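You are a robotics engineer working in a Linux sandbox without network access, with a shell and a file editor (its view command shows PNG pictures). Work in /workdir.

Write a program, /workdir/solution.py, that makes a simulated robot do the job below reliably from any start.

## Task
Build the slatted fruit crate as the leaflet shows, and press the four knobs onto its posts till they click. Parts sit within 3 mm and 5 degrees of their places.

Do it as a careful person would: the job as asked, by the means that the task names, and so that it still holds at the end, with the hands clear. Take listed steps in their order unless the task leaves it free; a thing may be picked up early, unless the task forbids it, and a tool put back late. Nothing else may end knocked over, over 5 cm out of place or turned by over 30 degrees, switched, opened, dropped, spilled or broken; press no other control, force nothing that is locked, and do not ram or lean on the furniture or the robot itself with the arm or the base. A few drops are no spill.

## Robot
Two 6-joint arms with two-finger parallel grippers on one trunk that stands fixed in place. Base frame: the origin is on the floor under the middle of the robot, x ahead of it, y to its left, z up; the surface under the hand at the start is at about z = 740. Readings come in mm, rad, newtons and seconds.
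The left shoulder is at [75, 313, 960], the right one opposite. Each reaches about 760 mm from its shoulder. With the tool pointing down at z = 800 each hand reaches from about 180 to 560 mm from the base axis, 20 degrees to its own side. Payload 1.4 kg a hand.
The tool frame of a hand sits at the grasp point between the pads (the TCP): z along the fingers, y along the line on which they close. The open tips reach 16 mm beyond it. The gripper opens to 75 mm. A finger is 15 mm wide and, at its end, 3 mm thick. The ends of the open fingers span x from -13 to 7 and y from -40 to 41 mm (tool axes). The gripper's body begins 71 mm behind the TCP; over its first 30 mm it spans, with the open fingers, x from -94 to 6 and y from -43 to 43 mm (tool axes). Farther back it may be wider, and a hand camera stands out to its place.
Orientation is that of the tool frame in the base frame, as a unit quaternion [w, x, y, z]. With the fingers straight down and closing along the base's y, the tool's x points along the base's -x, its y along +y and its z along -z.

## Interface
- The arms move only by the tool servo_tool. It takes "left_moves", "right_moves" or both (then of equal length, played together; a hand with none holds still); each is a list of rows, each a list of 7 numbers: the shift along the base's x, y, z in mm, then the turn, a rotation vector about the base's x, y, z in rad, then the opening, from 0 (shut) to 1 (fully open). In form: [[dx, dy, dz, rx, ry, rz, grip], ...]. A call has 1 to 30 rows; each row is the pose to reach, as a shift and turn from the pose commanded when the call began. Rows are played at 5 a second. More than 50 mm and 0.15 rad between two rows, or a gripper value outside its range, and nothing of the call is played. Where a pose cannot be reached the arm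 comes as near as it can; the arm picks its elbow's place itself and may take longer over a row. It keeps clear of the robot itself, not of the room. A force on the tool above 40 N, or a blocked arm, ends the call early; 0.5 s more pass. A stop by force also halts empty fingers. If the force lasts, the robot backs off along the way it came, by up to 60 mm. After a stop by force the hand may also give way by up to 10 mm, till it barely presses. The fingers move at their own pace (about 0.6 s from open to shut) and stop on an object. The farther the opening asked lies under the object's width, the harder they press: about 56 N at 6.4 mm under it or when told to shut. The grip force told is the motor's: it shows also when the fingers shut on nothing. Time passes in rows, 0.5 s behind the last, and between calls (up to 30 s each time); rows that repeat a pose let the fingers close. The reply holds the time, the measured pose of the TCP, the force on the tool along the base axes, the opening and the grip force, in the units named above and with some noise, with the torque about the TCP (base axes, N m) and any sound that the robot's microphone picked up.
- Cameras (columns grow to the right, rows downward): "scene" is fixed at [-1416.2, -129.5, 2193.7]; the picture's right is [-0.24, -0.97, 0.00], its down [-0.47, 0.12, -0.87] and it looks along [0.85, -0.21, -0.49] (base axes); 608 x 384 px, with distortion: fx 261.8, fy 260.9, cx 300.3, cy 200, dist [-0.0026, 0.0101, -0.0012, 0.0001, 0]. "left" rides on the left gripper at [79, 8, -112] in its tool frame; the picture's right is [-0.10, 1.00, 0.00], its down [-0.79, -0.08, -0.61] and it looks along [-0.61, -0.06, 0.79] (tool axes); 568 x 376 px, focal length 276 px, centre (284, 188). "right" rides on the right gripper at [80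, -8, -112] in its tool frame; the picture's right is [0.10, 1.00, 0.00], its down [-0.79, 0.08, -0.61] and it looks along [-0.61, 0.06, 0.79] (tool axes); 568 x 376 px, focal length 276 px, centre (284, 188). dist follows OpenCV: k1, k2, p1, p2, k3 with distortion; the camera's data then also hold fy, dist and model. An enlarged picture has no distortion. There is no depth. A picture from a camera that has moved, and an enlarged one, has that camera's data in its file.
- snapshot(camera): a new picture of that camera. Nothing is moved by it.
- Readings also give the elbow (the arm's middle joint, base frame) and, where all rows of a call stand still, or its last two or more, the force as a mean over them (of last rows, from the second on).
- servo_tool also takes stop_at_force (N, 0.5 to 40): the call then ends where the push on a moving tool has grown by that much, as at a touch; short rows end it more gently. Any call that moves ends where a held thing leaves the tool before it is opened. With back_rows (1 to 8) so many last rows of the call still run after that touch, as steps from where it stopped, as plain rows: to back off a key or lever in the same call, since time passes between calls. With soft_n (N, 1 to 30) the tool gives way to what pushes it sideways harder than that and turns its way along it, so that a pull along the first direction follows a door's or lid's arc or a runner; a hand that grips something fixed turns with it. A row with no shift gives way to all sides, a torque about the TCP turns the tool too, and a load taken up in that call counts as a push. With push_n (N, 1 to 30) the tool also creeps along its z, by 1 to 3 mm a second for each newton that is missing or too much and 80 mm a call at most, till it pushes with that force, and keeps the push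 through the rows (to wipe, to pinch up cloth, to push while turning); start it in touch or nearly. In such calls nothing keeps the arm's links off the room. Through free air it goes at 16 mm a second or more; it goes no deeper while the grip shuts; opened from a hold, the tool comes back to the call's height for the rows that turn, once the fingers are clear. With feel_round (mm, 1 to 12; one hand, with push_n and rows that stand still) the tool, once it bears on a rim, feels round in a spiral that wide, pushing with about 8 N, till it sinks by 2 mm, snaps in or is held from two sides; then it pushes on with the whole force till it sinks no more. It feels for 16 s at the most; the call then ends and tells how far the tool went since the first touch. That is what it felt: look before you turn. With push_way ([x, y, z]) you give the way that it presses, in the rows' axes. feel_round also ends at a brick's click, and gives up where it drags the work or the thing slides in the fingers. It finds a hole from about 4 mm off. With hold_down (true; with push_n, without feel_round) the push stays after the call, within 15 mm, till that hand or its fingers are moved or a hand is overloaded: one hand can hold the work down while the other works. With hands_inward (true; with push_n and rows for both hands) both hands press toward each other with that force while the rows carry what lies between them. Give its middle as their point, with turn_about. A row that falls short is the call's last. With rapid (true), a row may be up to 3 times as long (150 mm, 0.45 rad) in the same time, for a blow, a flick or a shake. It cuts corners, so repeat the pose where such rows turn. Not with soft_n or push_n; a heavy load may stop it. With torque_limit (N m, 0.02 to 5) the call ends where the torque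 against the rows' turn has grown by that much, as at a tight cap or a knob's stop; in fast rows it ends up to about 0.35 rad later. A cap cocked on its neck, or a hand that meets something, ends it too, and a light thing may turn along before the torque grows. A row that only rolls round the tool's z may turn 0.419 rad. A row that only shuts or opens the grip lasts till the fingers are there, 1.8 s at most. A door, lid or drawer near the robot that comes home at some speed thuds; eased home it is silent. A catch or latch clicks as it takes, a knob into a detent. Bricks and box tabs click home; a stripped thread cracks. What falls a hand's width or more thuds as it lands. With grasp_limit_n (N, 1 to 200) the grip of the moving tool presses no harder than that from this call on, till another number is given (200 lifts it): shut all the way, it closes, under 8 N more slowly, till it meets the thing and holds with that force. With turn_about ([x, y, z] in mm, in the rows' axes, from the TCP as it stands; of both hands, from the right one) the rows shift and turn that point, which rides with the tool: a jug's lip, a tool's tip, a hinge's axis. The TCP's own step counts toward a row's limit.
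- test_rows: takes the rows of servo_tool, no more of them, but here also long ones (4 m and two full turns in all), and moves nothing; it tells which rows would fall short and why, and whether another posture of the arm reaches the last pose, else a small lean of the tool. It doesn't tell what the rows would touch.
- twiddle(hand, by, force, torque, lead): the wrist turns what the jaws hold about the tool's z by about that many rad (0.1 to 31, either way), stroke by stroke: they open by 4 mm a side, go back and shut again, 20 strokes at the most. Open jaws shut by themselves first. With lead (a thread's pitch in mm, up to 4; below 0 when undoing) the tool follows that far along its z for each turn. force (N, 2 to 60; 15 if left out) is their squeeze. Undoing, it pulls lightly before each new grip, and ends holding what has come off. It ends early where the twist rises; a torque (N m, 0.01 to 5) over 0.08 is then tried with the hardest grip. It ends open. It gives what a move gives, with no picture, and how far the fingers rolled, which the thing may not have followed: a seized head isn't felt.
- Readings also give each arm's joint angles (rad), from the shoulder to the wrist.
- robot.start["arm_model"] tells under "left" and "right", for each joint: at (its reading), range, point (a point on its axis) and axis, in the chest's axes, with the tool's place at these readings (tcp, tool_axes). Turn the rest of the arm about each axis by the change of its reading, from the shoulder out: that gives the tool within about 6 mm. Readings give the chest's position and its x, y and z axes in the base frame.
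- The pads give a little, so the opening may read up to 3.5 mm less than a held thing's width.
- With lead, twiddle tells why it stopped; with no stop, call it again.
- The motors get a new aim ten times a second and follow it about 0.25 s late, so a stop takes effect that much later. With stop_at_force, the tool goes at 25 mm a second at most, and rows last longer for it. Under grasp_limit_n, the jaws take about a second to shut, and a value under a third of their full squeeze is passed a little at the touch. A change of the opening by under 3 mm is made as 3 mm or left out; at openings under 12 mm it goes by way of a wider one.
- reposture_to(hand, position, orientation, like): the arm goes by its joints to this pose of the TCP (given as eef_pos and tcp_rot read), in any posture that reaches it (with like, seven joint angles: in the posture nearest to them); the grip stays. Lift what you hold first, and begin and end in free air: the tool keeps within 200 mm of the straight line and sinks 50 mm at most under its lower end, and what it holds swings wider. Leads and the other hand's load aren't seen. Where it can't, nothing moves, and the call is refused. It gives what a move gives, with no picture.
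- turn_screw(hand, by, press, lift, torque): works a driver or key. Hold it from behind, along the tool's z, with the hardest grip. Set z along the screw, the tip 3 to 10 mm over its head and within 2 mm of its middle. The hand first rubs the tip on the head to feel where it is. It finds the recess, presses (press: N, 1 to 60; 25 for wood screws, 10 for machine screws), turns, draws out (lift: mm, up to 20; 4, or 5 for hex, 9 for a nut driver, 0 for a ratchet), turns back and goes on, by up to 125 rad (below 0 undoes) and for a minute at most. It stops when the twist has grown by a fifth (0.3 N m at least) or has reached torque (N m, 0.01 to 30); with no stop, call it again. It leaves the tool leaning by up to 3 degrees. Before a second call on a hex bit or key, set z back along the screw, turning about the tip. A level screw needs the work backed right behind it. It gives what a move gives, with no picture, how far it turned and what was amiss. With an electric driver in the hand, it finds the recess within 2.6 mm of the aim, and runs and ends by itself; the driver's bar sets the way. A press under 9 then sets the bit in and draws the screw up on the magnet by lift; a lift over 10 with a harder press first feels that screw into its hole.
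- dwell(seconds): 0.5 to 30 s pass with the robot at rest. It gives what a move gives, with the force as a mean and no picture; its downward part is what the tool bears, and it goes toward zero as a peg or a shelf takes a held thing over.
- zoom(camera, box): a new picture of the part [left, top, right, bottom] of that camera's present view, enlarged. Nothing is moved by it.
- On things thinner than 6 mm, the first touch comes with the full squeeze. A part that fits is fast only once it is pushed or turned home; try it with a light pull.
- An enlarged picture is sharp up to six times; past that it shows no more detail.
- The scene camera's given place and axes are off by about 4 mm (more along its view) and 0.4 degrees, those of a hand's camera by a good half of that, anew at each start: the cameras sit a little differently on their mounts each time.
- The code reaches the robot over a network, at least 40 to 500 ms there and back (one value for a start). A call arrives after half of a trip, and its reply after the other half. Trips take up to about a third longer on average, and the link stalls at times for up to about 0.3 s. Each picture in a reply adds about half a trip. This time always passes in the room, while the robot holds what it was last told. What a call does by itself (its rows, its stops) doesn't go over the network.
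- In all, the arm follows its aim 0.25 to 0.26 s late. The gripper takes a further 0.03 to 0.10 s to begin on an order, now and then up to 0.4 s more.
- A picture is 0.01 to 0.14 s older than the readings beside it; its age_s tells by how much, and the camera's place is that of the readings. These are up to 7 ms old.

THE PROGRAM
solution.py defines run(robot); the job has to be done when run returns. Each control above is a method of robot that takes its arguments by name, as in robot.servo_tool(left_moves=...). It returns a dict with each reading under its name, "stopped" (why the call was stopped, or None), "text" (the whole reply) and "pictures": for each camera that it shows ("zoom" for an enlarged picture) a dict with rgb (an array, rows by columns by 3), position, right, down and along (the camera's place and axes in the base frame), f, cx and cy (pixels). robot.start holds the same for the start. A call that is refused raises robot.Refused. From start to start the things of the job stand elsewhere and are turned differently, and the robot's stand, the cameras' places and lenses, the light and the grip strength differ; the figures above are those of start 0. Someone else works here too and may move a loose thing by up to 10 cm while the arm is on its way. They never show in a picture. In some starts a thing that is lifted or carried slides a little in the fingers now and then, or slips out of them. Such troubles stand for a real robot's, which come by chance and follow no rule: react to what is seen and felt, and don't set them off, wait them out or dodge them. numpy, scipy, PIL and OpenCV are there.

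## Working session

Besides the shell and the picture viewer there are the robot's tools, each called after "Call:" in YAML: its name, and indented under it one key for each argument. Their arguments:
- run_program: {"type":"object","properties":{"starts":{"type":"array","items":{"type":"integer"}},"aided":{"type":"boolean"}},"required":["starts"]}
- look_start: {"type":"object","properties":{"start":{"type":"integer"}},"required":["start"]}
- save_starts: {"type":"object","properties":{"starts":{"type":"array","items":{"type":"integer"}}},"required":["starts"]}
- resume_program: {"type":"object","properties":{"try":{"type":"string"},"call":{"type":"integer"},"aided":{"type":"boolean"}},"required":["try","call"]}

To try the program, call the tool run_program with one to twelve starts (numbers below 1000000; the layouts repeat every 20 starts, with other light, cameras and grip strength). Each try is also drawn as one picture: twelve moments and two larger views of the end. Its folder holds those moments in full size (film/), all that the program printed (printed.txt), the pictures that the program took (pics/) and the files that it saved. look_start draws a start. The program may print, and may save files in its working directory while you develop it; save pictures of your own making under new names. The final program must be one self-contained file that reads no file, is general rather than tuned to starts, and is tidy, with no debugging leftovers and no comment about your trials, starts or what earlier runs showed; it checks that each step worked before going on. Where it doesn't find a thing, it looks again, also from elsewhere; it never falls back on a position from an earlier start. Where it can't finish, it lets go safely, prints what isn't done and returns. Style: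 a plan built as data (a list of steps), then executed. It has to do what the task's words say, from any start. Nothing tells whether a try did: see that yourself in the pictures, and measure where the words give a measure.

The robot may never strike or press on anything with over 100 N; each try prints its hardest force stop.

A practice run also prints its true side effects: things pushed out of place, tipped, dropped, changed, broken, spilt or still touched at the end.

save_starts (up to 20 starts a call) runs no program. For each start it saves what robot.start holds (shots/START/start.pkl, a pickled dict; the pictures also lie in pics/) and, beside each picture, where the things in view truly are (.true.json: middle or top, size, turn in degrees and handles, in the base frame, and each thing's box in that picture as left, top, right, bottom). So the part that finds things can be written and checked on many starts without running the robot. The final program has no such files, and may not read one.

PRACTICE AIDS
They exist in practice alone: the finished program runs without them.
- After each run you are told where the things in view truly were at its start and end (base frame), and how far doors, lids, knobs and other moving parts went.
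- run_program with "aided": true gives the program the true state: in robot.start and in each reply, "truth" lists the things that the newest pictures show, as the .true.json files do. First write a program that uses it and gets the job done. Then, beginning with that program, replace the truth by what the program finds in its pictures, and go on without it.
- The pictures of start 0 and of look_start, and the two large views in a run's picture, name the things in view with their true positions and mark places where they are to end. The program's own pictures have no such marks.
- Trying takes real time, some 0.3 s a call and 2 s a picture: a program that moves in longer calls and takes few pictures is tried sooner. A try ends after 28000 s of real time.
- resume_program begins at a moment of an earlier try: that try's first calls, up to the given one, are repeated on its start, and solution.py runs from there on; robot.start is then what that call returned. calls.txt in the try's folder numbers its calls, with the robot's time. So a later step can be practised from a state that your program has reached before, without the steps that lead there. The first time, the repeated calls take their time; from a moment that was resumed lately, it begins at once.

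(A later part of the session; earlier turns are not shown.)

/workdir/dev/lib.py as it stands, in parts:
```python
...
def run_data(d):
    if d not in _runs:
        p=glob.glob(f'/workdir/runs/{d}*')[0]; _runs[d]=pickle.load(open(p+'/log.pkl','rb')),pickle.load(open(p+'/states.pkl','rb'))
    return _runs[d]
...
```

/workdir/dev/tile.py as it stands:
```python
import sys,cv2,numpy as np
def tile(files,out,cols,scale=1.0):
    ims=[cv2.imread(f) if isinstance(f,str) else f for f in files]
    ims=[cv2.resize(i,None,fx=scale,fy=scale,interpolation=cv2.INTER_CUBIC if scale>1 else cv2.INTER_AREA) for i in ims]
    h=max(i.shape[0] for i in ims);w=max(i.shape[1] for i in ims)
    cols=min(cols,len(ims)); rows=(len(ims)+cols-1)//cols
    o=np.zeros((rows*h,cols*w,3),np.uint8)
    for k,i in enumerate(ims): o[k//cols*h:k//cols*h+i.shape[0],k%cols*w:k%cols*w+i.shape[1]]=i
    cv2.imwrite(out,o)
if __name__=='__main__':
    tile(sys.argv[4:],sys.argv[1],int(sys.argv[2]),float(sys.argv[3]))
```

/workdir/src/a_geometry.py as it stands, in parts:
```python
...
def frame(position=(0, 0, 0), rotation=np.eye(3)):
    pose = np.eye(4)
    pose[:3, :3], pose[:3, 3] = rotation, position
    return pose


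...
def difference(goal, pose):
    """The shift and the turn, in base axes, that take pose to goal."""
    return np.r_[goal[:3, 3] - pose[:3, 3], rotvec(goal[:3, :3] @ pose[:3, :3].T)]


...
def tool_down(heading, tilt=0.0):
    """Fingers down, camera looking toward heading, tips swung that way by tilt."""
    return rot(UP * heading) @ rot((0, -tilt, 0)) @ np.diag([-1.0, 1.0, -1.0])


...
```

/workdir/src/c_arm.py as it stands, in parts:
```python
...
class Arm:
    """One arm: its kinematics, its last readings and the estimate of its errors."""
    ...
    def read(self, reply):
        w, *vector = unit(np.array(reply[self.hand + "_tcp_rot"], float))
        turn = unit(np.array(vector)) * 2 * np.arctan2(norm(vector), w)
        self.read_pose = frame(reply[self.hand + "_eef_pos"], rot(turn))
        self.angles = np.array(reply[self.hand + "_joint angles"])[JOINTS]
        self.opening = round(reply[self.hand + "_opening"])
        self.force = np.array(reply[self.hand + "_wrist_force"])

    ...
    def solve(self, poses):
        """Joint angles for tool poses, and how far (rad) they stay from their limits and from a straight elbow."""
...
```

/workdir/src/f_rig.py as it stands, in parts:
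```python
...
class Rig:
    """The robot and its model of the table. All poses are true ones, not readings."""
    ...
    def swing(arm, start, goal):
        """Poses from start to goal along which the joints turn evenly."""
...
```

```bash
cd /workdir && cat src/h_builder.py
```

```text
# ---------------------------------------------------------------- the job

# Where the left arm's tool goes to look over the table (x, y, z, heading, tilt); the right arm mirrors it.
VIEWS = [(330, 150, 950, -0.5, 0.05), (300, 330, 960, 0.0, 0.0), (330, 480, 950, 0.4, 0.05), (220, 220, 950, -0.3, -0.1),
         (460, 170, 940, 1.2, 0.1), (460, 500, 940, -1.2, 0.1), (420, 160, 940, -1.2, 0.15), (430, 330, 950, 0.1, 0.2),
         (400, 440, 940, 1.3, 0.1), (260, 420, 950, 1.0, 0.0), (400, 60, 950, -0.2, 0.3), (280, 60, 940, -1.4, 0.0)]
ATTEMPTS = 6
PRESS_LIMIT = 34.0


class Builder(Rig):
    """Carries out the steps of the plan."""

    def __init__(self, robot, plan):
        self.crate = Part("crate", WOOD)
        self.seats = [seat for step in plan for seat in step.seats]
        parts = [Part(seat.kind, seat.colour) for seat in self.seats]
        super().__init__(robot, [self.crate] + sorted(parts, key=lambda p: (-p.size[0], -p.colour)))
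        self.planner = self.crate_planned = None

    def unfilled(self, seats):
        filled = [part.seat.name for part in self.world.stock if part.seat]
        return [seat for seat in seats if seat.name not in filled]

    # -- looking around

    def view(self, arm, view):
        x, y, z, heading, tilt = view
        self.travel(arm, frame((x, arm.side * y, z), tool_down(arm.side * heading, tilt)))
        picture = self.look(arm)
        return picture, arm.camera(), self.world.blind(arm, picture)[0]

    def survey(self, step):
        """Finds the parts, the table's edges and how the cameras sit."""
        views = []
        for arm in self.arms[::-1]:
            views += [self.view(arm, view) for view in VIEWS[:6]]
            if not self.world.fit_fingertips(arm, [view[0] for view in views[-6:]]):
                raise Failure(f"the {arm.hand} camera does not show the fingertips")
            note("mount", arm.errors[MOUNT][:3], np.degrees(arm.errors[ZERO]))  # DEV
        self.find_missing()
        self.planner = Planner(self.world, Table(self.world, views))

    def find_missing(self):
        """Looks from one place after another, the most promising first, until every part is found."""
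        def missing():
            return [part for part in self.world.stock if part.pose is None]

        def distance(choice):
            arm, (x, y, _, heading, _) = choice
            centre = x + 90 * np.cos(heading), arm.side * (y + 90 * np.sin(heading))
            hints = [part.last_pose[:2, 3] for part in missing() if part.last_pose is not None]
            return min([norm(hint - centre) for hint in hints], default=0) + 150 * (arm not in self.out)

        choices = list(itertools.product(self.arms, VIEWS[::-1]))
        while missing():
            if not choices:
                raise Failure("not found: " + ", ".join(map(repr, missing())))
            self.view(*choices.pop(int(np.argmin([distance(choice) for choice in choices]))))

    def still_near(self, part, planned):
        """The part's pose, provided that it has not been moved from where it was planned with."""
        if part not in self.world.parts or norm((self.world.pose(part) - planned)[:3, 3]) > 15:
            raise Failure(f"the {part} is no longer where it was")
        return self.world.pose(part)

    # -- taking and setting down

    def close_on(self, arm, part, hold, width, rise):
        """Brings the fingers down around a part under the camera's eye and shuts them."""
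        planned = self.world.pose(part)

        def goal(height):
            return raised(self.still_near(part, planned) @ hold, height)

        arm.grip = WORK_OPENING / FULL_OPENING
        self.travel(arm, self.drawn_in(arm, goal(rise + 45), 0, np.inf))
        self.look(arm)
        for _ in range(4):
            self.travel(arm, goal(rise))
            self.look(arm)
            miss = difference(goal(rise), arm.tool())
            if norm(miss[:3]) < 3 and norm(miss[3:]) < 0.03:
                break
        if self.world.clearances(line(arm.tool(), goal(0), 8), WORK_OPENING).min() < 1:
            raise Failure(f"something lies too near the {part}")
        if self.straight(arm, goal(0), 7)["stopped"]:
            raise Failure(f"the fingers met something at the {part}")
        self.look(arm)
        miss = difference(goal(0), arm.tool())
        note("at", part, miss[:3].round(1), np.degrees(miss[3:]).round(1), level=2)  # DEV
        if norm(miss[:3]) > 2.5:
            self.straight(arm, goal(0), 5)
        self.set_opening(arm, 0)
        if not width - 4 <= arm.opening <= width + 2:
            raise Failure(f"the fingers did not get the {part}")

    def take(self, grasp):
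        arm, part, pose, hold = grasp
        note("take", arm.hand, part, pose[:3, 3].round(0), "hold", hold.pose[:3, 3].round(0), round(np.arcsin(hold.pose[0, 2]), 2))  # DEV
        part.pose = inv(self.world.parent_pose(part)) @ pose
        self.close_on(arm, part, hold.taking, part.size[1], part.size[2] + 6)
        lift = 32 if part.parent is None else max(10, POST_TOP + 20 - part.pose[2, 3])
        offset = difference(inv(arm.tool()) @ self.world.pose(part), inv(hold.taking)) * (1, 0, 1, 0, 1, 0)
        self.world.put(part, arm, displaced(inv(hold.pose), offset), np.array([1.0, 0.3, 1.0, 0.008, 0.015, 0.008]))
        arm.load = part
        self.straight(arm, raised(arm.tool(), lift), 10)
        self.look(arm)

    def let_go(self, arm, parent, pose, sigma, height):
        """Opens the fingers, notes where the load now is, and raises the hand to look at it."""
        part, arm.load = arm.load, None
        self.set_opening(arm, WORK_OPENING - 2)
        self.world.put(part, parent, pose, sigma)
        self.rise(arm, height)
        self.look(arm)

    def rise(self, arm, height):
        self.follow(arm, self.upward(arm, arm.tool(), height))

    def set_down(self, arm, spot):
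        part = arm.load
        note("set down", part, spot[:3, 3].round(0), np.degrees(yaw_of(spot)).round(0))  # DEV
        self.travel(arm, raised(spot, 32) @ inv(part.pose))
        self.look(arm)
        way = [raised(spot, height) @ inv(part.pose) for height in (4, 12, 22)]
        if self.world.clearances(way, WORK_OPENING, (part, part.pose)).min() < 1:
            raise Failure(f"the place for the {part} is no longer free")
        self.straight(arm, raised(spot, 0.5) @ inv(part.pose), 7)
        pose = self.world.pose(part)
        self.let_go(arm, None, flat(*pose[:2, 3], spot[2, 3], yaw_of(pose)),
                    resting(2.0, 1e-3 if part.kind == "knob" else 0.015), TABLE_Z + 75)

    def move(self, grasp, spot):
        self.take(grasp)
        self.set_down(grasp.arm, spot)

    # -- the crate's place

    def arrange(self, step=None):
        """Draws the crate to where the arms reach all its sides, after clearing its way."""
        for _ in range(20):
            self.find_missing()
            goal, shifts = self.planner.crate_place(self.unfilled(self.seats))
            if shifts:
                self.move(*shifts[0])
            elif goal is None:
                return
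            else:
                self.pull(*self.planner.drag(goal))
        raise Failure("the crate could not be brought within reach")

    def pull(self, arm, hold, way):
        crate = self.crate
        note("pull", arm.hand, hold[:3, 3].round(0), "to", way[-1][:2, 3].round(0), np.degrees(yaw_of(way[-1])).round(0))  # DEV
        rise = POST_TOP + 28 - hold[2, 3]
        self.close_on(arm, crate, hold, 2 * POST_RADIUS, rise)
        hold = raised(inv(crate.pose) @ arm.tool(), 1)
        self.follow(arm, [pose @ hold for pose in way[1:]])
        self.set_opening(arm, WORK_OPENING)
        pose = arm.tool() @ inv(hold)
        self.world.put(crate, None, flat(*pose[:2, 3], TABLE_Z, yaw_of(pose)), resting(4.0, 0.04))
        self.rise(arm, arm.tool()[2, 3] + rise + 15)
        self.look(arm)

    # -- building

    def build(self, step):
        """Fills a step's seats, the one that is hardest to reach first."""
        while seats := self.unfilled(step.seats):
            self.find_missing()
            seat = min(seats, key=lambda s: len(self.planner.uses(s)))
            if not self.planner.uses(seat):
                self.arrange()
            grasp = self.planner.fitting_grasp(seat) or self.bring_to_hand(seat)
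            self.crate_planned = self.crate.pose
            self.take(grasp)
            self.still_near(self.crate, self.crate_planned)
            pose = self.planner.way_in(grasp.arm, seat, inv(grasp.part.pose), margin=REACH_MARGIN / 2)
            if pose is None:
                raise Failure(f"the {grasp.part} cannot be brought to its place as it is held")
            seat = seat._replace(pose=pose)
            (self.press if seat.kind == "knob" else self.thread)(grasp.arm, seat)
            self.check_seated(grasp.arm, grasp.part, seat)

    def bring_to_hand(self, seat):
        """Moves a part that cannot go straight to its seat to where it can, and gives the grasp for that."""
        for _ in range(3):
            shifts = (self.planner.shift(part, self.planner.uses(seat)) for part in self.planner.loose(seat))
            shift = next(filter(None, shifts), None)
            if shift is None:
                self.arrange()
            else:
                self.move(*shift)
            if grasp := self.planner.fitting_grasp(seat):
                return grasp
        raise Failure("no part for this step can be brought within reach")

    def tool_for(self, arm, seat, height):
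        """The tool's pose that holds the load's underside so far above the posts' tips, over its seat."""
        return self.still_near(self.crate, self.crate_planned) @ raised(seat.pose, entry_height(seat) + height) @ inv(arm.load.pose)

    def hole_offsets(self, arm, seat):
        """Where the lower mouths of the load's holes are, seen from the tips of their posts."""
        part = arm.load
        mouths = (part.holes if part.kind in SLAT_LENGTH else np.zeros((1, 3))) - UP * part.size[2] / 2
        tips = apply(raised(seat.pose, entry_height(seat)), mouths)
        return apply(inv(self.still_near(self.crate, self.crate_planned)) @ self.world.pose(part), mouths) - tips

    def line_up(self, arm, seat):
        """Brings the load's holes just over the posts' tips."""
        for _ in range(8):
            self.straight(arm, self.tool_for(arm, seat, 4), 4)
            self.look(arm)
            offsets = self.hole_offsets(arm, seat)
            note("line up", offsets.ravel().round(1), level=2)  # DEV
            if norm(offsets[:, :2]).max() < 1.0 and np.ptp(offsets[:, 2]) < 4:
                return
        if norm(offsets[:, :2]).max() > 2.0:
            raise Failure(f"the {arm.load} could not be lined up with the posts")

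    def enter(self, arm, seat, depth):
        """Sets the load on the posts' tips and sees that it has gone over them."""
        self.travel(arm, self.tool_for(arm, seat, 12))
        self.look(arm)
        for _ in range(4):
            self.line_up(arm, seat)
            stopped = self.straight(arm, self.tool_for(arm, seat, -depth), 3)["stopped"]
            self.world.loosen(arm.load, in_hand(2.0, 0.06))
            self.world.loosen(self.crate, resting(1.0, 0.005))
            self.look(arm)
            offsets = self.hole_offsets(arm, seat)
            note("entered", offsets.ravel().round(1), arm.force, stopped)  # DEV
            if not stopped and offsets[:, 2].max() < -depth / 2 and norm(offsets[:, :2]).max() < 2.5:
                return
            self.straight(arm, raised(arm.tool(), depth + 8), 4)
            self.world.loosen(arm.load, in_hand(1.0, 0.03))
            self.look(arm)
        raise Failure(f"the {arm.load} would not go onto the posts")

    def thread(self, arm, seat):
        """Slides the slat in the hand down its two posts."""
        depth = 12
        self.enter(arm, seat, depth)
        heights = np.arange(-depth, 2 - entry_height(seat), -2.0)
        clear = self.world.clearances([self.tool_for(arm, seat, h) for h in heights], WORK_OPENING - 2) > 2.5
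        lowest = heights[max(0, np.cumprod(clear).sum() - 1)]
        for height in np.linspace(-depth, lowest, 2 + int(-lowest // 60))[1:]:
            if self.straight(arm, self.tool_for(arm, seat, height), 6)["stopped"]:
                break
            self.world.loosen(self.crate, resting(1.0, 0.005))
        note("release", round(entry_height(seat) + lowest), "above the seat", arm.force, level=2)  # DEV
        self.let_go(arm, self.crate, seat.pose, np.array([0.7, 0.7, 6.0, 0.02, 0.02, 0.005]), TABLE_Z + POST_TOP + 40)

    def press(self, arm, seat):
        """Presses the knob in the hand onto its post until it clicks, keeping the soft arm from straying sideways."""
        self.enter(arm, seat, 9)
        goal, start, force = arm.as_read(self.tool_for(arm, seat, -KNOB_DEPTH)), arm.read_pose, arm.force[2]
        sent = np.zeros(6)
        for _ in range(30):
            step = difference(goal, arm.read_pose) * (0.8, 0.8, 0, 0.6, 0.6, 0.6) - (0, 0, 2.5, 0, 0, 0)
            reply = self.servo(arm, [step / 2, step])
            sent += step
            note("press", difference(arm.read_pose, goal)[:3].round(1), arm.force, level=2)  # DEV
            clicked = any(sound in reply["text"] for sound in ("snap", "click"))
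            if clicked or reply["stopped"] or arm.force[2] - force > PRESS_LIMIT:
                break
        note("pressed", clicked, arm.force, (sent - difference(arm.read_pose, start))[:3].round(1))  # DEV
        if not reply["stopped"]:
            self.servo(arm, np.linspace(0, 1, 7)[1:, None] * (difference(arm.read_pose, start) - sent))
        if not clicked:
            raise Failure("the knob did not click")
        self.let_go(arm, self.crate, seat.pose, np.array([0.7, 0.7, 3.0, 0.02, 0.02, 1e-3]), TABLE_Z + POST_TOP + 50)

    def check_seated(self, arm, part, seat):
        """Sees that a part that has been let go of sits in its seat, looking again from higher up when in doubt."""
        for height in (0, 25, 25):
            if height:
                self.travel(arm, self.drawn_in(arm, raised(arm.tool(), height), 0, np.inf))
                self.look(arm)
            if part not in self.world.parts:
                raise Failure(f"the {part} has not stayed on the crate")
            miss, support = difference(part.pose, seat.pose), self.support.get(part, UNSEEN)
            note("seated", part, miss[:3].round(1), np.degrees(miss[3:]).round(1), np.round(support, 2))  # DEV
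            if norm(miss[:3]) < 4.5 and norm(miss[3:]) < 0.05 and support.share > 0.55 and support.length > 40:
                part.seat = seat
                self.world.put(part, self.crate, displaced(seat.pose, miss * (1, 1, 0, 0, 0, 1)),
                               resting(0.5, 1e-3 if part.kind == "knob" else 0.004))
                return
        raise Failure(f"the {part} has not gone all the way down")

    # -- when something has gone wrong

    def put_away(self, arm):
        """Sets the load down on a free spot from which it is easily taken again."""
        part = arm.load
        uses = self.planner.all_uses(part)
        spot = self.planner.free_spot(arm, part, inv(part.pose), self.world.pose(part), *self.planner.spots(part, uses), uses)
        if spot is None:
            raise Failure(f"there is no room to set the {part} down")
        self.set_down(arm, spot)

    def back_off(self):
        """Opens empty hands and raises the hands clear of the posts."""
        for arm in self.out:
            if not arm.load:
                self.set_opening(arm, max(arm.opening, WORK_OPENING - 2))
            self.rise(arm, TABLE_Z + POST_TOP + 40)

    def start_over(self):
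        """Gets back to empty hands, with every part found and none left loose on the posts."""
        self.back_off()
        if self.planner is not None:
            self.find_missing()
            for arm in (arm for arm in self.arms if arm.load):
                self.put_away(arm)
            for part in (part for part in self.world.on(self.crate) if part.seat is None):
                grasp = next(self.planner.clear_grasps(self.planner.carrying_options(part)), None)
                if grasp is None:
                    raise Failure(f"the {part} cannot be taken off the posts")
                self.take(grasp)
                self.put_away(grasp.arm)

    def withdraw(self, step=None):
        for arm in list(self.out):
            self.park(arm)

    def give_up(self):
        """Sets down what the hands hold and takes them away, as far as that can be done safely."""
        actions = [self.back_off] + [functools.partial(self.put_away, arm) for arm in self.arms if arm.load]
        for action in actions + [self.withdraw]:
            try:
                action()
            except Failure as failure:
                print(f"stopping: {failure}")

    def carry_out(self, step):
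        """Runs a step, starting it over from what the cameras show whenever it goes wrong."""
        for attempt in range(ATTEMPTS):
            try:
                if attempt:
                    self.start_over()
                step.action(self, step)
                return True
            except Failure as failure:
                print(f"{step.name}: {failure}")
        return False


Step = namedtuple("Step", "name action seats", defaults=[()])


def layer(number, kind, colour):
    height = RUNNER_HEIGHT + (number + 0.5) * SLAT_HEIGHT
    places = [(i * POST_X, 0, height, np.pi / 2) if kind == "short" else (0, i * POST_Y, height, 0) for i in (1, -1)]
    return [Seat(f"layer {number}, side {side}", kind, colour, flat(*place)) for side, place in enumerate(places)]


KNOB_SEATS = [Seat(f"post {number}", "knob", BROWN, flat(x, y, POST_TOP - KNOB_DEPTH + KNOB_HEIGHT / 2, 0))
              for number, (x, y) in enumerate(POSTS)]
PLAN = [
    Step("find the parts", Builder.survey),
    Step("bring the floor within reach", Builder.arrange),
    Step("first two short slats", Builder.build, layer(0, "short", WOOD)),
    Step("two long plain slats", Builder.build, layer(1, "long", WOOD)),
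    Step("second two short slats", Builder.build, layer(2, "short", WOOD)),
    Step("two long red slats", Builder.build, layer(3, "long", RED)),
    Step("last two short slats", Builder.build, layer(4, "short", WOOD)),
    Step("two long green slats", Builder.build, layer(5, "long", GREEN)),
    Step("four knobs", Builder.build, KNOB_SEATS),
    Step("take the hands away", Builder.withdraw),
]
```

```bash
cd /workdir && cat src/b_picture.py src/e_search.py; cat dev/build.py dev/lib.py dev/dry.py dev/resume.py; ls dev runs
```

```text
# ---------------------------------------------------------------- pictures

# log(R/G), log(B/G) and log brightness of each colour's lit face, relative to the table
SHADES = np.array([(0, 0, -0.2), (0.25, -0.44, 0.15), (0.42, -0.40, -0.4),
                   (1.15, -0.18, -0.45), (-0.75, -0.53, -0.7), (0, 0, -1.2)])


def lookup(image, pixels):
    """Bilinear samples of an image at pixels (rows x columns x 2)."""
    return cv2.remap(image, (pixels - 0.5).astype(np.float32), None, cv2.INTER_LINEAR,
                     borderMode=cv2.BORDER_REPLICATE)


class Picture:
    """A hand camera's picture, with its colours measured against the grey of the table."""

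    def __init__(self, data, grey=None):
        self.f, self.centre = data["f"], np.array([data["cx"], data["cy"]])
        self.read_pose = frame(data["position"], rot(rotvec(np.array([data[k] for k in ("right", "down", "along")]).T)))
        rgb = data["rgb"]
        if data.get("dist") is not None:
            lens = np.array([[self.f, 0, data["cx"]], [0, data.get("fy", self.f), data["cy"]], [0, 0, 1]])
            ideal = np.array([[self.f, 0, data["cx"]], [0, self.f, data["cy"]], [0, 0, 1]])
            rgb = cv2.undistort(rgb, lens, np.array(data["dist"], float), None, ideal)
        self.size = np.array(rgb.shape[1::-1])
        self.rgb = cv2.GaussianBlur(rgb.astype(np.float32), (0, 0), 0.6)
        logs = np.log(self.rgb + 8)
        shades = np.dstack([logs[..., 0] - logs[..., 1], logs[..., 2] - logs[..., 1], logs.mean(2)])
        if grey is None:
            table = (norm(shades[..., :2]) < 0.22) & (shades[..., 2] > 4.3) & (shades[..., 2] < 5.15)
            grey = np.median(shades[table], axis=0) if table.sum() > 500 else np.array([0, 0, 4.8])
        self.grey = grey
        self.shades = (shades - grey).astype(np.float32)
        red, blue, _ = cv2.split(cv2.GaussianBlur(self.shades, (0, 0), 0.7))
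        is_red = np.clip((red - 0.55) / 0.25, 0, 1)
        is_green = np.clip((-red - blue - 0.35) / 0.4, 0, 1) * (red < -0.1) * (blue < -0.05)
        is_wood = np.clip((-blue - 0.16) / 0.14, 0, 1) * (red > 0.03) * (1 - is_red)
        none = np.zeros_like(red)
        self.maps = np.stack([none, is_wood, is_wood, is_red, is_green, none])

    def project(self, points):
        """Pixels of points given in the camera's frame."""
        return self.f * points[..., :2] / np.maximum(points[..., 2:], 1.0) + self.centre

    def rays(self, pixels):
        slopes = (np.asarray(pixels, float) - self.centre) / self.f
        return unit(np.concatenate([slopes, np.ones_like(slopes[..., :1])], axis=-1))

    def contains(self, pixels, margin=0):
        return ((pixels >= margin) & (pixels < self.size - margin)).all(-1)

    def cover(self, solids, pose, margin):
        """Mask of solids whose frame has the given pose in the camera's frame, grown by margin pixels."""
        mask = np.zeros(self.size[::-1], np.uint8)
        for solid in solids:
            points = apply(pose, np.vstack([solid.corners, solid.points]))
            points = points[points[:, 2] > 15]
            if len(points) > 2:
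                outline = cv2.convexHull(np.clip(self.project(points), -9000, 9000).astype(np.int32))
                cv2.fillConvexPoly(mask, outline, 1)
        size = 2 * int(margin) + 1
        return cv2.dilate(mask, cv2.getStructuringElement(cv2.MORPH_ELLIPSE, (size, size))).astype(bool)

    def profiles(self, edges, pixels, span):
        """Along each model edge point's normal, in half pixels: the colours, and how like that edge the picture is."""
        line = pixels[:, None] + np.arange(-span - 2, span + 2.1, 0.5)[:, None] * edges.normal[:, None]
        along = (edges.normal[:, ::-1] * (1, -1))[:, None]
        shades, rgb = (sum(lookup(image, line + k * along) for k in (-1, 0, 1)) / 3
                       for image in (self.shades, self.rgb))
        inner, outer = shades[:, :-8], shades[:, 8:]
        expected = edges.outside - edges.inside
        weighted = expected * edges.trust
        contrast = ((outer - inner) * weighted[:, None]).sum(2) / (expected * weighted).sum(1)[:, None]
        slack = 0.12 + 0.3 * norm(edges.inside[:, :2])
        misfit = norm(inner[..., :2] - edges.inside[:, None, :2]) / slack[:, None]
        return rgb, np.tanh(1.3 * contrast) * np.exp(-0.5 * misfit ** 2)

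    def find_edges(self, edges, pixels, reach):
        """For each model edge point, the offset along its normal to the real edge, and how well that matches."""
        span = int(np.ceil(reach.max())) + 2
        rgb, quality = self.profiles(edges, pixels, span)
        offsets = np.arange(-span, span + 0.1, 0.5)
        nearness = np.exp(-0.8 * (offsets / reach[:, None]) ** 2) * (np.abs(offsets) <= reach[:, None])
        best, rows = (quality * nearness).argmax(1), np.arange(len(pixels))

        direction = unit(rgb[rows, best + 8] - rgb[rows, best])
        slope = ((rgb[:, 2:] - rgb[:, :-2]) * direction[:, None]).sum(2)
        window = best[:, None] + np.arange(7)
        peak = np.clip(window[rows, slope[rows[:, None], window].argmax(1)], 1, slope.shape[1] - 2)
        before, top, after = (slope[rows, peak + k] for k in (-1, 0, 1))
        fine = np.clip((after - before) / np.maximum(2 * (2 * top - before - after), 1e-3), -1, 1)
        return -span - 2 + 0.5 * (peak + 1 + fine), np.clip(quality[rows, best], 0, 1) * (top > 1.5)


# ---------------------------------------------------------------- finding parts and the table

ON_SIDE = frame(rotation=rot((np.pi / 2, 0, 0)))
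Probes = namedtuple("Probes", "weight inside outside")


def upright_pairs(places, low, high):
    return np.array([[(x, y, low), (x, y, high)] for x, y, *_ in places]).reshape(-1, 2, 3)


def slat_probes(length, width, height):
    """Groups of point pairs on a level slat: both of an inside pair show it, and one of an outside pair does not."""
    half, sides, low, high = length / 2, np.array([-1, 1]), -height / 2, height / 2
    groups = [Probes(2, upright_pairs(grid(np.linspace(12 - half, half - 12, 12), sides * (width / 2 - 3.5)),
                                      low + 3, high),
                     upright_pairs(grid(np.linspace(12 - half, half - 12, 8), sides * (width / 2 + 4.5)), low, high))]
    return groups + [Probes(0.7, upright_pairs(grid([end * (half - 4)], sides * 5), low + 3, high),
                            upright_pairs(grid([end * (half + 5)], sides * 5), low, high)) for end in sides]


def knob_probes():
    half = KNOB_HEIGHT / 2
    return [Probes(1, upright_pairs(circle(0, 0, 0, KNOB_RADIUS - 4, 8), 3 - half, half - 2),
                   upright_pairs(circle(0, 0, 0, KNOB_RADIUS + 4.5, 12), -half, half))]


def crate_probes(stack_top):
    floor = np.vstack([grid([-75, -25, 25, 75], np.linspace(-85, 85, 5)), grid([-124, 124], [-POST_Y, POST_Y])])
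    around = np.vstack([grid(np.linspace(-120, 120, 7), [-99, 99]), grid([-137, 137], np.linspace(-80, 80, 5))])
    notches = grid([-104, 104], [-45, 0, 45]) if stack_top <= RUNNER_HEIGHT + 6 else []
    posts = np.vstack([upright_pairs(POSTS, z, z + 10) for z in (45, 70, 95, 120)])
    return [Probes(2, upright_pairs(floor, 15, 20), upright_pairs(around, 0, stack_top)),
            Probes(1, posts, upright_pairs(notches, 0, 21))]


class Finder:
    """Looks for parts in those areas of a picture that the model does not explain."""

    def __init__(self, world, arm, picture):
        self.world, self.picture, self.camera = world, picture, arm.camera()
        self.known, self.open = world.explained(self.camera, picture), ~world.blind(arm, picture)[0]
        self.open[[0, -1]] = self.open[:, [0, -1]] = False
        self.free = np.where(self.known, 0.75, (1 - picture.maps.max(0)) * (picture.shades[..., 2] < 0.45))
        self.random = np.random.default_rng(0)

    def sample(self, image, poses, points):
        pixels = self.picture.project(apply(inv(self.camera) @ poses, points.reshape(-1, 3)))
        pixels = np.clip(pixels, 0, self.picture.size - 1).astype(int)
        return image[pixels[..., 1], pixels[..., 0]].reshape(len(poses), *points.shape[:-1])

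    def rate(self, poses, groups, inside, outside):
        """Per pose and group of probes: how well those in view agree, and which share of them is in view."""
        agreement, in_view = [], []
        for group in groups:
            for values in (self.sample(inside, poses, group.inside).min(2),
                           self.sample(outside, poses, group.outside).max(2)):
                seen = np.isfinite(values)
                agreement.append(np.where(seen, values, 0).sum(1) / np.maximum(seen.sum(1), 1))
                in_view.append(seen.sum(1) / max(seen.shape[1], 1))
        return np.array(agreement).T, np.array(in_view).T

    def holes_show(self, part, poses):
        """How clearly a slat's upper face shows its holes (0 to 1); nan where they are out of view."""
        light = np.where(self.open & ~self.known, self.picture.shades[..., 2], np.nan)
        holes = part.holes + (0, 0, SLAT_HEIGHT / 2)
        beside = holes - np.sign(part.holes) * 16
        return np.clip((self.sample(light, poses, beside) - self.sample(light, poses, holes)) / 0.3, 0, 1)

    def find(self, part, on_side=False):
        """Poses on the table at which the picture shows such a part, the best first."""
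        size = part.size[[0, 2, 1]] if on_side else part.size
        colour, height = self.picture.maps[part.colour], size[2] / 2
        if part.kind == "crate":
            tops = [p.pose[2, 3] + p.size[2] / 2 for p in self.world.stock if p.parent is part and p.kind != "knob"]
            groups, colour, height = crate_probes(max(tops + [RUNNER_HEIGHT + 6])), self.picture.maps.max(0), 0
        else:
            groups = knob_probes() if part.kind == "knob" else slat_probes(*size)
        inside = np.where(self.open & ~self.known, colour, np.nan)
        outside = np.where(self.open, self.free, np.nan)
        weights = np.repeat([group.weight for group in groups], 2)

        def score(places):
            poses = flat(*places[:, :2].T, TABLE_Z + height, places[:, 2])
            agreement, in_view = self.rate(poses, groups, inside, outside)
            total = ((agreement - 0.5) * in_view) @ weights
            if part.kind in SLAT_LENGTH and not on_side:
                total += 0.4 * np.nansum(self.holes_show(part, poses) - 0.5, axis=1)
            return total

        rays = self.picture.rays(np.argwhere(inside > 0.6)[:, ::-1] + 0.5) @ self.camera[:3, :3].T
        rays = rays[rays[:, 2] < -0.3]
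        seeds = (self.camera[:3, 3] + rays * (TABLE_Z + 12 - self.camera[2, 3]) / rays[:, 2:])[:, :2]
        seeds = seeds[(seeds[:, 0] < 820) & (np.abs(seeds[:, 1]) < 850)]
        if len(seeds) < 25:
            return []
        seeds = np.unique(seeds // 3, axis=0) * 3 + 1.5
        count = min(6000, 10 * len(seeds))
        places = np.c_[seeds[self.random.integers(len(seeds), size=count)], self.random.uniform(0, np.pi, count)]
        places = self.jittered(places, (0.22 * size[0], 0.15 * size[1], 0))
        places = places[np.argsort(-score(places))[:150]]
        for scale in np.geomspace(1, 0.12, 12):
            trials = self.jittered(np.repeat(places, 8, axis=0), scale * np.array([size[0] / 9, 7, 0.12]))
            trials[::8] = places
            places = trials[8 * np.arange(len(places)) + score(trials).reshape(-1, 8).argmax(1)]
        places = places[np.argsort(-score(places))]
        if part.last_pose is not None:
            places[:, 2] = yaw_of(part.last_pose) + wrap(places[:, 2] - yaw_of(part.last_pose), np.pi)

        poses = flat(*places[:, :2].T, TABLE_Z + height, places[:, 2])
        agreement, in_view = self.rate(poses, groups, inside, outside)
        good = ((agreement > 0.7) | (in_view < 0.3)).all(1) & (agreement[:, 0] > 0.8)
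        good &= in_view[:, :2].min(1) > (0.8 if part.kind == "knob" else 0.5)
        if part.kind in SLAT_LENGTH:
            ends = (in_view[:, 2:].reshape(-1, 2, 2) > 0.3).all(2).sum(1)
            holes = self.holes_show(part, poses)
            good &= (ends >= (2 if part.colour == WOOD else 1)) & (np.isfinite(holes).any(1))
            good &= ~(holes > 0.5).any(1) if on_side else ~(holes < 0.5).any(1)
        found = []
        for pose in poses[good]:
            if all((np.abs(apply(inv(other), pose[:3, 3])) > size * (0.8, 0.8, -1)).sum() > 1 for other in found):
                found.append(pose)
        return [pose @ ON_SIDE if on_side else pose for pose in found]

    def jittered(self, places, spread):
        """Places (x, y, yaw) moved at random along, across and about themselves."""
        along, across, turn = (self.random.normal(size=places.shape) * spread).T
        cos, sin = np.cos(places[:, 2]), np.sin(places[:, 2])
        return places + np.c_[along * cos - across * sin, along * sin + across * cos, turn]


def outline(part, pose, margin=0.0):
    x, y = part.size[:2] / 2 + margin
    return apply(flat(*pose[:3, 3], yaw_of(pose)), rectangle(-x, x, -y, y, 0))


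class Table:
    """A map of the table top, made from pictures with their cameras' poses and blind areas."""

    CELL, CORNER, SHAPE = 4.0, np.array([80.0, -900.0]), (200, 450)

    def __init__(self, world, views):
        places = (grid(*map(np.arange, self.SHAPE)) + 0.5) * self.CELL + self.CORNER
        points = np.c_[places, np.full(len(places), TABLE_Z)]
        votes = np.zeros(len(points))
        for picture, camera, blind in views:
            at = apply(inv(camera), points)
            pixels = picture.project(at)
            index = tuple(np.clip(pixels, 0, picture.size - 1).astype(int).T[::-1])
            shown = picture.contains(pixels) & (at[:, 2] > 50) & ~(blind | world.explained(camera, picture))[index]
            shade = cv2.blur(picture.shades, (3, 3))[index]
            grey = (norm(shade[:, :2]) < 0.13) & (shade[:, 2] > -0.85) & (shade[:, 2] < 0.4)
            votes += shown * (2 * grey - 1) / norm(at) ** 4
        top = (votes > 0).reshape(self.SHAPE).astype(np.uint8)
        self.paint(top, [outline(part, world.pose(part), 8) for part in world.on(None)], 1)
        top = cv2.morphologyEx(top, cv2.MORPH_CLOSE, np.ones((7, 7)))
        rows, columns = self.cells(np.array([world.pose(part)[:3, 3] for part in world.parts]))
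        along = self.extent(top[:, columns.min():columns.max() + 1].mean(1), rows)
        across = self.extent(top[along.start:rows.max() + 1].mean(0), columns)
        self.top = np.zeros_like(top)
        self.top[along, across] = cv2.morphologyEx(top, cv2.MORPH_OPEN, np.ones((7, 7)))[along, across]

    @staticmethod
    def extent(profile, inside):
        """The stretch around the given cells over which most of the ground is table."""
        edges = np.r_[-1, np.flatnonzero(profile < 0.45), len(profile)]
        return slice(edges[edges < inside.min()].max() + 1, edges[edges > inside.max()].min())

    def cells(self, points):
        index = np.clip((points[..., :2] - self.CORNER) / self.CELL, 0, np.array(self.SHAPE) - 1).astype(int)
        return index[..., 0], index[..., 1]

    def paint(self, image, outlines, value):
        for corners in outlines:
            cells = ((corners[:, :2] - self.CORNER) / self.CELL - 0.5)[:, ::-1]
            cv2.fillConvexPoly(image, (cells * 16).astype(np.int32), value, shift=4)

    def room(self, points, taken=()):
        """The points' distances from the table's edge and from the outlines that are taken."""
        free = self.top.copy()
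        self.paint(free, taken, 0)
        free[[0, -1]] = free[:, [0, -1]] = 0
        return (cv2.distanceTransform(free, cv2.DIST_L2, 5) * self.CELL - self.CELL / 2)[self.cells(points)]
import sys,glob
final='final' in sys.argv
src=''.join(open(f).read() for f in sorted(glob.glob('/workdir/src/[a-z]_*.py')))
if final: src=''.join(l for l in src.splitlines(True) if '# DEV' not in l)
else:
    src=src.replace('print(f"{step.name}: {failure}")','note(f"FAIL {step.name}: {failure}", level=0)')
    src+=open('/workdir/dev/note.py').read()+open('/workdir/dev/recorder.py').read()
    for extra in sys.argv[1:]: src+='\n'+open(extra).read()
compile(src,'solution.py','exec'); open('/workdir/solution.py','w').write(src); print(len(src.splitlines()),'lines','final' if final else 'dev')
import glob,pickle,json,sys,time
sys.path.insert(0,'/workdir/dev')
from tile import tile
for f in sorted(glob.glob('/workdir/src/[a-y]_*.py')): exec(compile(open(f).read(),f,'exec'))
np.set_printoptions(precision=2,suppress=True,linewidth=220)
def truth_parts(s):
    th={}
    for c in ['scene','left','right']:
        for t in json.load(open(f'/workdir/shots/{s%20}/pics/000_{c}.true.json'))['things']: th[(t['name'],tuple(t['centre']))]=t
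    out=[]
    for t in th.values():
        n=t['name']; c=t['centre']; y=np.radians(t['yaw'])
        if 'crate' in n: out.append(('crate',WOOD,flat(c[0],c[1],740,y)))
        elif 'knob' in n: out.append(('knob',BROWN,flat(*c,0)))
        else: out.append((n.split()[0],{'plain':WOOD,'red':RED,'green':GREEN}[n.split()[1]],flat(*c,y)))
    return out
def draw_trace(rgb,trace,s=2):
    im=cv2.resize(np.ascontiguousarray(rgb[:,:,::-1]),None,fx=s,fy=s,interpolation=cv2.INTER_CUBIC)
    if trace is None: return im
    e,px,res,q,good=trace
    for p,g,qq in zip(px,good,q):
        cv2.circle(im,(int(p[0]*s*4-2),int(p[1]*s*4-2)),3,(0,255,255) if g else (255,0,255) if qq>0.3 else (255,100,0),-1,cv2.LINE_AA,2)
    return im
_runs={}
def run_data(d):
    if d not in _runs:
        p=glob.glob(f'/workdir/runs/{d}*')[0]; _runs[d]=pickle.load(open(p+'/log.pkl','rb')),pickle.load(open(p+'/states.pkl','rb'))
    return _runs[d]
def state(d,i):
    """world, arm, picture, rgb before the fit of call i of run d"""
    log,states=run_data(d); s=states[i]; arms=[Arm(h,log[0][2]) for h in HANDS]; stock=[Part(p['kind'],p['colour']) for p in s['parts']]
    W=World(arms,stock); W.cov=s['cov'].copy(); de=lambda r: r and (arms if r[0]=='arm' else stock)[r[1]]
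    for a,v in zip(arms,s['arms']): a.__dict__.update(v); a.load=de(v['load'])
    for p,v in zip(stock,s['parts']): p.pose,p.last_pose,p.parent=v['pose'],v['last_pose'],de(v['parent']); p.seat=v.get('seat') and Seat(*v['seat'])
    arm=arms[s['arm']]; p=log[i][2]['pictures'][arm.hand]; p=dict(p,rgb=cv2.imdecode(p['rgb'],1))
    return W,arm,Picture(p),p['rgb']
def fmt(sup): return " ".join("%s%.0f" % (p.kind[0], 100 * s.share) for p, s in sup.items() if s.length > 60)
"""kinematic dry run of the planning on the saved layouts; look() is a no-op and the arms are perfect"""
exec(open('/workdir/dev/lib.py').read()); exec(open('/workdir/dev/note.py').read())
from scipy.spatial.transform import Rotation as Rot
EDGE=json.load(open('/workdir/dev/edges.json'))
class Dry(Builder):
    def follow(self,arm,poses,**o):
        q,m=arm.solve(np.array(poses)); self.rows+=len(poses); CALLS[0]+=1
        if m.min()<0.0: note('   UNREACHABLE row',m.min().round(2),poses[m.argmin()][:3,3].round(0),sys._getframe(1).f_code.co_name,level=0)
        arm.read_pose=poses[-1]; arm.angles=q[-1]; arm.opening=arm.opening if arm.grip==0 else round(arm.grip*75); return {'stopped':None,'text':'click'}
    def set_opening(self,arm,o):
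        arm.grip=o/75; arm.opening=o if o else self.w
    def close_on(self,arm,part,hold,width,rise): self.w=round(width); super().close_on(arm,part,hold,width,rise)
    def servo(self,arm,steps): return {'stopped':None,'text':'snap'}
    def look(self,arm): self.support={p:Support(100,1) for p in self.world.stock}; self.looks+=1
    def move(self,*a): self.moves+=1; super().move(*a); self.snap()
    def pull(self,*a): self.pulls+=1; super().pull(*a); self.snap()
    def snap(self):
        if len(self.unfilled(self.seats))==16: self.last=draw(self)
    def survey(self,step): pass
def draw(b):
    tb=b.planner.table; im=cv2.cvtColor(tb.top*200+40,cv2.COLOR_GRAY2BGR)
    for p in b.world.on(None): tb.paint(im,[outline(p,p.pose)],{WOOD:(60,140,200),BROWN:(20,50,110),RED:(0,0,255),GREEN:(0,160,0)}[p.colour])
    return im[::-1,::-1][30:-15,20:-15].copy()
def layout(s):
    T=truth_parts(s); rng=np.random.default_rng(s); front,left,right=EDGE[str(s%20)]
    while sum(t[0]=='knob' for t in T)<4:
        q=flat(rng.uniform(front+40,620),rng.uniform(-100,left-60),752,0)
        def gap(t):
            p=Part(*t[:2]); return norm(np.maximum(np.abs(apply(inv(t[2]),q[:3,3]))[:2]-p.size[:2]/2,0))
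        if min(map(gap,T))>38 and norm(q[:2,3]-(60,300))<620: T.append(('knob',BROWN,q))
    return T,(front,left,right)
ATTEMPTS=1
def dry(s):
    class RB: start=pickle.load(open(f'/workdir/shots/{s%20}/start.pkl','rb'))
    b=Dry(RB(),PLAN); b.rows=b.looks=b.moves=b.pulls=0; W=b.world; T,(front,left,right)=layout(s); CALLS[0]=0
    for k,c,pose in T:
        p=next(p for p in W.stock if p.pose is None and (p.kind,p.colour)==(k,c)); W.put(p,None,pose,resting(1,.01))
    if any(p.pose is None for p in W.stock): print(s,'incomplete truth'); return
    tb=Table.__new__(Table); tb.top=np.zeros(Table.SHAPE,np.uint8); tb.paint(tb.top,[np.array(rectangle(front,front+650,right,left,0))],1)
    b.planner=Planner(W,tb); first=b.last=draw(b); t=time.time(); ok=True
    for step in PLAN[1:]:
        if step.name.startswith('first'): m0=b.moves
        if not b.carry_out(step): ok=False; break
    if not ok:
        P=b.planner; seat=b.unfilled(b.seats)[0]; print('  seat',(b.crate.pose@seat.pose)[:3,3],len(P.uses(seat)))
        for p in P.loose(seat):
            o=[o for a in b.arms for o in P.reachable_grasps(p,p.pose,a,CARRYING_HOLDS[p.kind])]; sp=P.spots(p,P.uses(seat))
            print('  ',p,p.pose[:3,3],np.degrees(yaw_of(p.pose)).round(),'reachable',len(o),'clear',len(list(P.clear_grasps(o))),'spots',np.isfinite(sp[1]).sum(), 'best margin',max(margin_over(a,alike_poses(a,p.kind,p.pose)[:,None]@np.array([h.taking for h in CARRYING_HOLDS[p.kind]]),(0,35)).max() for a in b.arms).round(2))
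    print(s,'OK' if ok else 'FAILED','moves',b.moves,'pulls',b.pulls,'crate',b.crate.pose[:2,3].round(0),np.degrees(wrap(yaw_of(b.crate.pose),np.pi)).round(0),'looks',b.looks,'calls',CALLS[0],'rows',b.rows,'%.0fs'%(time.time()-t),flush=True)
    cv2.putText(first,str(s),(5,20),0,.6,(0,255,255)); return np.vstack([first,b.last])
if __name__=='__main__':
    from multiprocessing import Pool
    ims=[i for i in Pool(2).map(dry,[int(a) for a in sys.argv[1:]] or range(20),1) if i is not None]
    tile(ims,'/workdir/dev/t.png',4)
def resumed(robot, run, call):
    """a Builder in the state before the snapshot `call` of that run; resume_program with call - 1"""
    import pickle, glob, os
    d = glob.glob('/workdir/runs/%s*' % run)[0]
    log, s = pickle.load(open(d + '/log.pkl', 'rb')), pickle.load(open(d + '/states.pkl', 'rb'))[call]
    robot.start = log[0][2]; robot.log[0] = log[0]
    b = Builder(robot, PLAN); W = b.world; W.cov = s['cov'].copy()
    de = lambda r: r and (W.arms if r[0] == 'arm' else W.stock)[r[1]]
    for a, v in zip(W.arms, s['arms']):
        a.__dict__.update(v); a.load = de(v['load']); a.grip = v.get('grip', 0 if a.load else a.opening / 75)
    for p, v in zip(W.stock, s['parts']): p.pose, p.last_pose, p.parent = v['pose'], v['last_pose'], de(v['parent']); p.seat = v.get('seat') and Seat(*v['seat'])
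    tb = Table.__new__(Table)
    if os.path.exists(d + '/table.png'): tb.top = cv2.imread(d + '/table.png', 0) // 255
    else: tb.top = np.zeros(Table.SHAPE, np.uint8); tb.paint(tb.top, [np.array(rectangle(300, 900, -630, 550, 0))], 1)
    b.planner = Planner(W, tb); arm = W.arms[s['arm']]; b.out = {arm}
    return b, arm
dev:
base0.py
build.py
calib.py
cams1.pkl
cams4.pkl
cams6.pkl
classes.py
colours.py
det1.py
dry.py
edges.json
edges.py
fit1.py
k2.py
k3.py
kin.py
layouts.png
layouts.py
lib.py
motion1.py
note.py
ov0.py
ov1.py
probe1.py
recorder.py
refit.py
render.py
replay.py
resume.py
show.py
snap.py
t.png
table_extent.py
tile.py
tips.py
x_knob.py

runs:
002_start1
003_start0
004_start0
004_start1
004_start1002
004_start2
004_start20
004_start3
004_start4
004_start41
004_start5
004_start6
004_start7
004_start77773
005_start0
006_start0
007_start1
007_start4
007_start6
008_start2
009_start7
010_start1
011_start1
012_start1
013_start100
013_start103
013_start110
013_start117
```

```bash
cd /workdir && cat dev/note.py dev/recorder.py; cat > /tmp/a.py <<'E'
exec(open('/workdir/dev/lib.py').read())
log,states=run_data('013_start103')
n=0
for i,l in enumerate(log):
    t=l[2].get('text','') if isinstance(l[2],dict) else ''
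    if 'reach' in t and i:
        print(i,l[0]); 
        if n<2: print(t)
        n+=1
print(log[0][2]['arm_model']['right'])
print([k for k in log[0][2]])
E
python3 /tmp/a.py | head -80
```

```text
NOTES, CALLS = [], [0]
def note(*a, level=1):
    NOTES.append((level, '[%d] ' % CALLS[0] + '  ' * (level - 1) + ' '.join(str(x) for x in a)))
    if level <= int(__import__('os').environ.get('V', 0)): print(NOTES[-1][1])


class Recorder:
    """DEV: logs all calls for replay."""
    def __init__(self, robot):
        self.robot, self.start, self.Refused, self.log = robot, robot.start, robot.Refused, []
        self.log.append(('start', {}, robot.start))
    def __getattr__(self, name):
        def call(**kw):
            r = getattr(self.robot, name)(**kw)
            CALLS[0] += 1
            k = dict(r)
            k['pictures'] = {n: dict(p, rgb=cv2.imencode('.png', p['rgb'])[1]) for n, p in r.get('pictures', {}).items()}
            self.log.append((name, kw, k))
            return r
        return call
    def save(self):
        import pickle
        pickle.dump(self.log, open('log.pkl', 'wb'))
        open('notes.txt', 'w').write('\n'.join(l for _, l in NOTES) + '\n')


np.set_printoptions(precision=2, suppress=True, linewidth=200)
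real_run = run
def run(robot):
    import time
    robot = Recorder(robot); t = time.process_time()
    try:
        real_run(robot)
    finally:
        print('calls', CALLS[0], 'cpu %.0f' % (time.process_time() - t), 'sim %.0f' % robot.log[-1][2].get('time_s', 0))
        robot.save()


STATES = {}
def _ref(W, t): return None if t is None else ('arm', W.arms.index(t)) if t in W.arms else ('part', W.stock.index(t))
def _spy(W, arm, picture, *a, _fit=World.fit, **k):
    if CALLS[0] not in STATES:
        STATES[CALLS[0]] = dict(arm=W.arms.index(arm), cov=W.cov.copy(),
          arms=[dict(errors=x.errors.copy(), angles=x.angles, read_pose=x.read_pose, opening=x.opening, grip=x.grip, load=_ref(W, x.load)) for x in W.arms],
          parts=[dict(kind=p.kind, colour=p.colour, pose=p.pose, last_pose=p.last_pose, seat=p.seat and tuple(p.seat), parent=_ref(W, p.parent)) for p in W.stock])
    return _fit(W, arm, picture, *a, **k)
World.fit = _spy
def _table(self, *a, _init=Table.__init__):
    _init(self, *a); cv2.imwrite('table.png', self.top * 255)
Table.__init__ = _table
def _save(self, _save=Recorder.save):
    import pickle
    _save(self); pickle.dump(STATES, open('states.pkl', 'wb'))
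Recorder.save = _save
229 servo_tool
time_s: 372.2
left_eef_pos: [229.5, 392.7, 979.7]
left_tcp_rot: [0.043, -0.328, 0.944, 0.006]
left_wrist_force: [1.1, 1.5, 1.2]
left_moment: [0.0, -0.02, -0.02]
left_opening: 36.0
left_gripper_force: 0.2
left_joint angles: [-0.536, -0.216, 0.0, 2.009, 1.262, 1.564, 0.133]
left_elbow: [28.0, 280.9, 1218.0]
right_eef_pos: [195.7, -367.2, 827.2]
right_tcp_rot: [-0.023, -0.648, 0.762, -0.003]
right_wrist_force: [0.4, -0.4, 1.3]
right_moment: [0.04, -0.01, -0.02]
right_opening: 39.2
right_gripper_force: 0.0
right_joint angles: [-0.124, -0.279, 0.0, 2.717, 0.731, 1.607, -1.532]
right_elbow: [8.2, -292.9, 1213.9]
right hand out of reach, approached as far as the arm can: row 1 (row 1: the arm would meet the robot's body; short by 22.0 mm and 0.017 rad)
right joints allow a turn about the tool's z of: [1.396, 0.0]
chest position: [0.1, 0.1, 960.0]
chest axes: [[1.0, 0.0, 0.0], [0.0, 1.0, 0.0], [0.0, 0.0, 1.0]]
head pan, tilt: [-0.23, 1.091]
231 servo_tool
time_s: 373.6
left_eef_pos: [229.5, 392.7, 979.7]
left_tcp_rot: [0.043, -0.328, 0.944, 0.006]
left_wrist_force: [1.9, 0.7, 0.9]
left_moment: [-0.01, 0.01, -0.01]
left_opening: 36.0
left_gripper_force: 0.0
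left_joint angles: [-0.536, -0.216, 0.0, 2.009, 1.262, 1.564, 0.133]
left_elbow: [28.0, 280.9, 1218.0]
right_eef_pos: [195.7, -367.2, 827.2]
right_tcp_rot: [-0.023, -0.648, 0.762, -0.003]
right_wrist_force: [0.2, 0.7, 1.9]
right_moment: [0.01, 0.02, -0.03]
right_opening: 39.2
right_gripper_force: 0.0
right_joint angles: [-0.124, -0.279, 0.0, 2.717, 0.731, 1.607, -1.532]
right_elbow: [8.2, -292.9, 1213.9]
right hand out of reach, approached as far as the arm can: row 1 (row 1: the arm would meet the robot's body; short by 23.0 mm and 0.017 rad)
right joints allow a turn about the tool's z of: [1.396, 0.0]
chest position: [0.1, 0.1, 960.0]
chest axes: [[1.0, 0.0, 0.0], [0.0, 1.0, 0.0], [0.0, 0.0, 1.0]]
head pan, tilt: [-0.23, 1.091]
233 servo_tool
235 servo_tool
237 servo_tool
239 servo_tool
245 servo_tool
247 servo_tool
249 servo_tool
251 servo_tool
253 servo_tool
255 servo_tool
261 servo_tool
263 servo_tool
265 servo_tool
267 servo_tool
269 servo_tool
271 servo_tool
277 servo_tool
279 servo_tool
281 servo_tool
283 servo_tool
285 servo_tool
287 servo_tool
293 servo_tool
295 servo_tool
297 servo_tool
299 servo_tool
301 servo_tool
303 servo_tool
309 servo_tool
311 servo_tool
313 servo_tool
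315 servo_tool
317 servo_tool
319 servo_tool
```

View /workdir/start0/pics/000_scene.png

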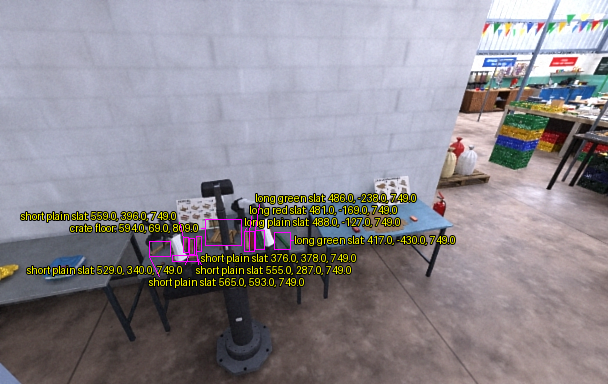

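```bash
cd /workdir && cat > dev/x_keepout.py <<'E'
def real_run(robot):
    import pickle
    rng = np.random.default_rng(1)
    out = []
    arm = Arm('right', robot.start)
    n = 0
    while n < 700:
        r, a, h, t, z = rng.uniform(90, 330), rng.uniform(-1.3, 1.7), rng.uniform(-np.pi, np.pi), rng.uniform(-0.2, 0.8), rng.choice([760, 760, 800, 850, 900, 950])
        pose = frame((arm.shoulder[0] + r * np.cos(a), arm.shoulder[1] + r * np.sin(a), z), tool_down(h, t))
        q, m = arm.solve(pose)
        if m < 0.08 or pose[0, 3] < 130: continue
        way = Rig.swing(arm, arm.read_pose, pose)
        way = way[::-1][::1 + len(way) // 8][::-1]
        rows = [[*map(float, difference(p, arm.read_pose)), 0.5] for p in way]
        try: text = robot.test_rows(right_moves=rows)['text']
        except robot.Refused as e: text = 'REFUSED ' + str(e)
        if n < 3: print(len(rows), text)
        out.append((pose, q, m, len(rows), text)); n += 1
    pickle.dump(out, open('keep.pkl', 'wb'))
E
python3 dev/build.py dev/x_keepout.py
```

```text
1911 lines dev
```

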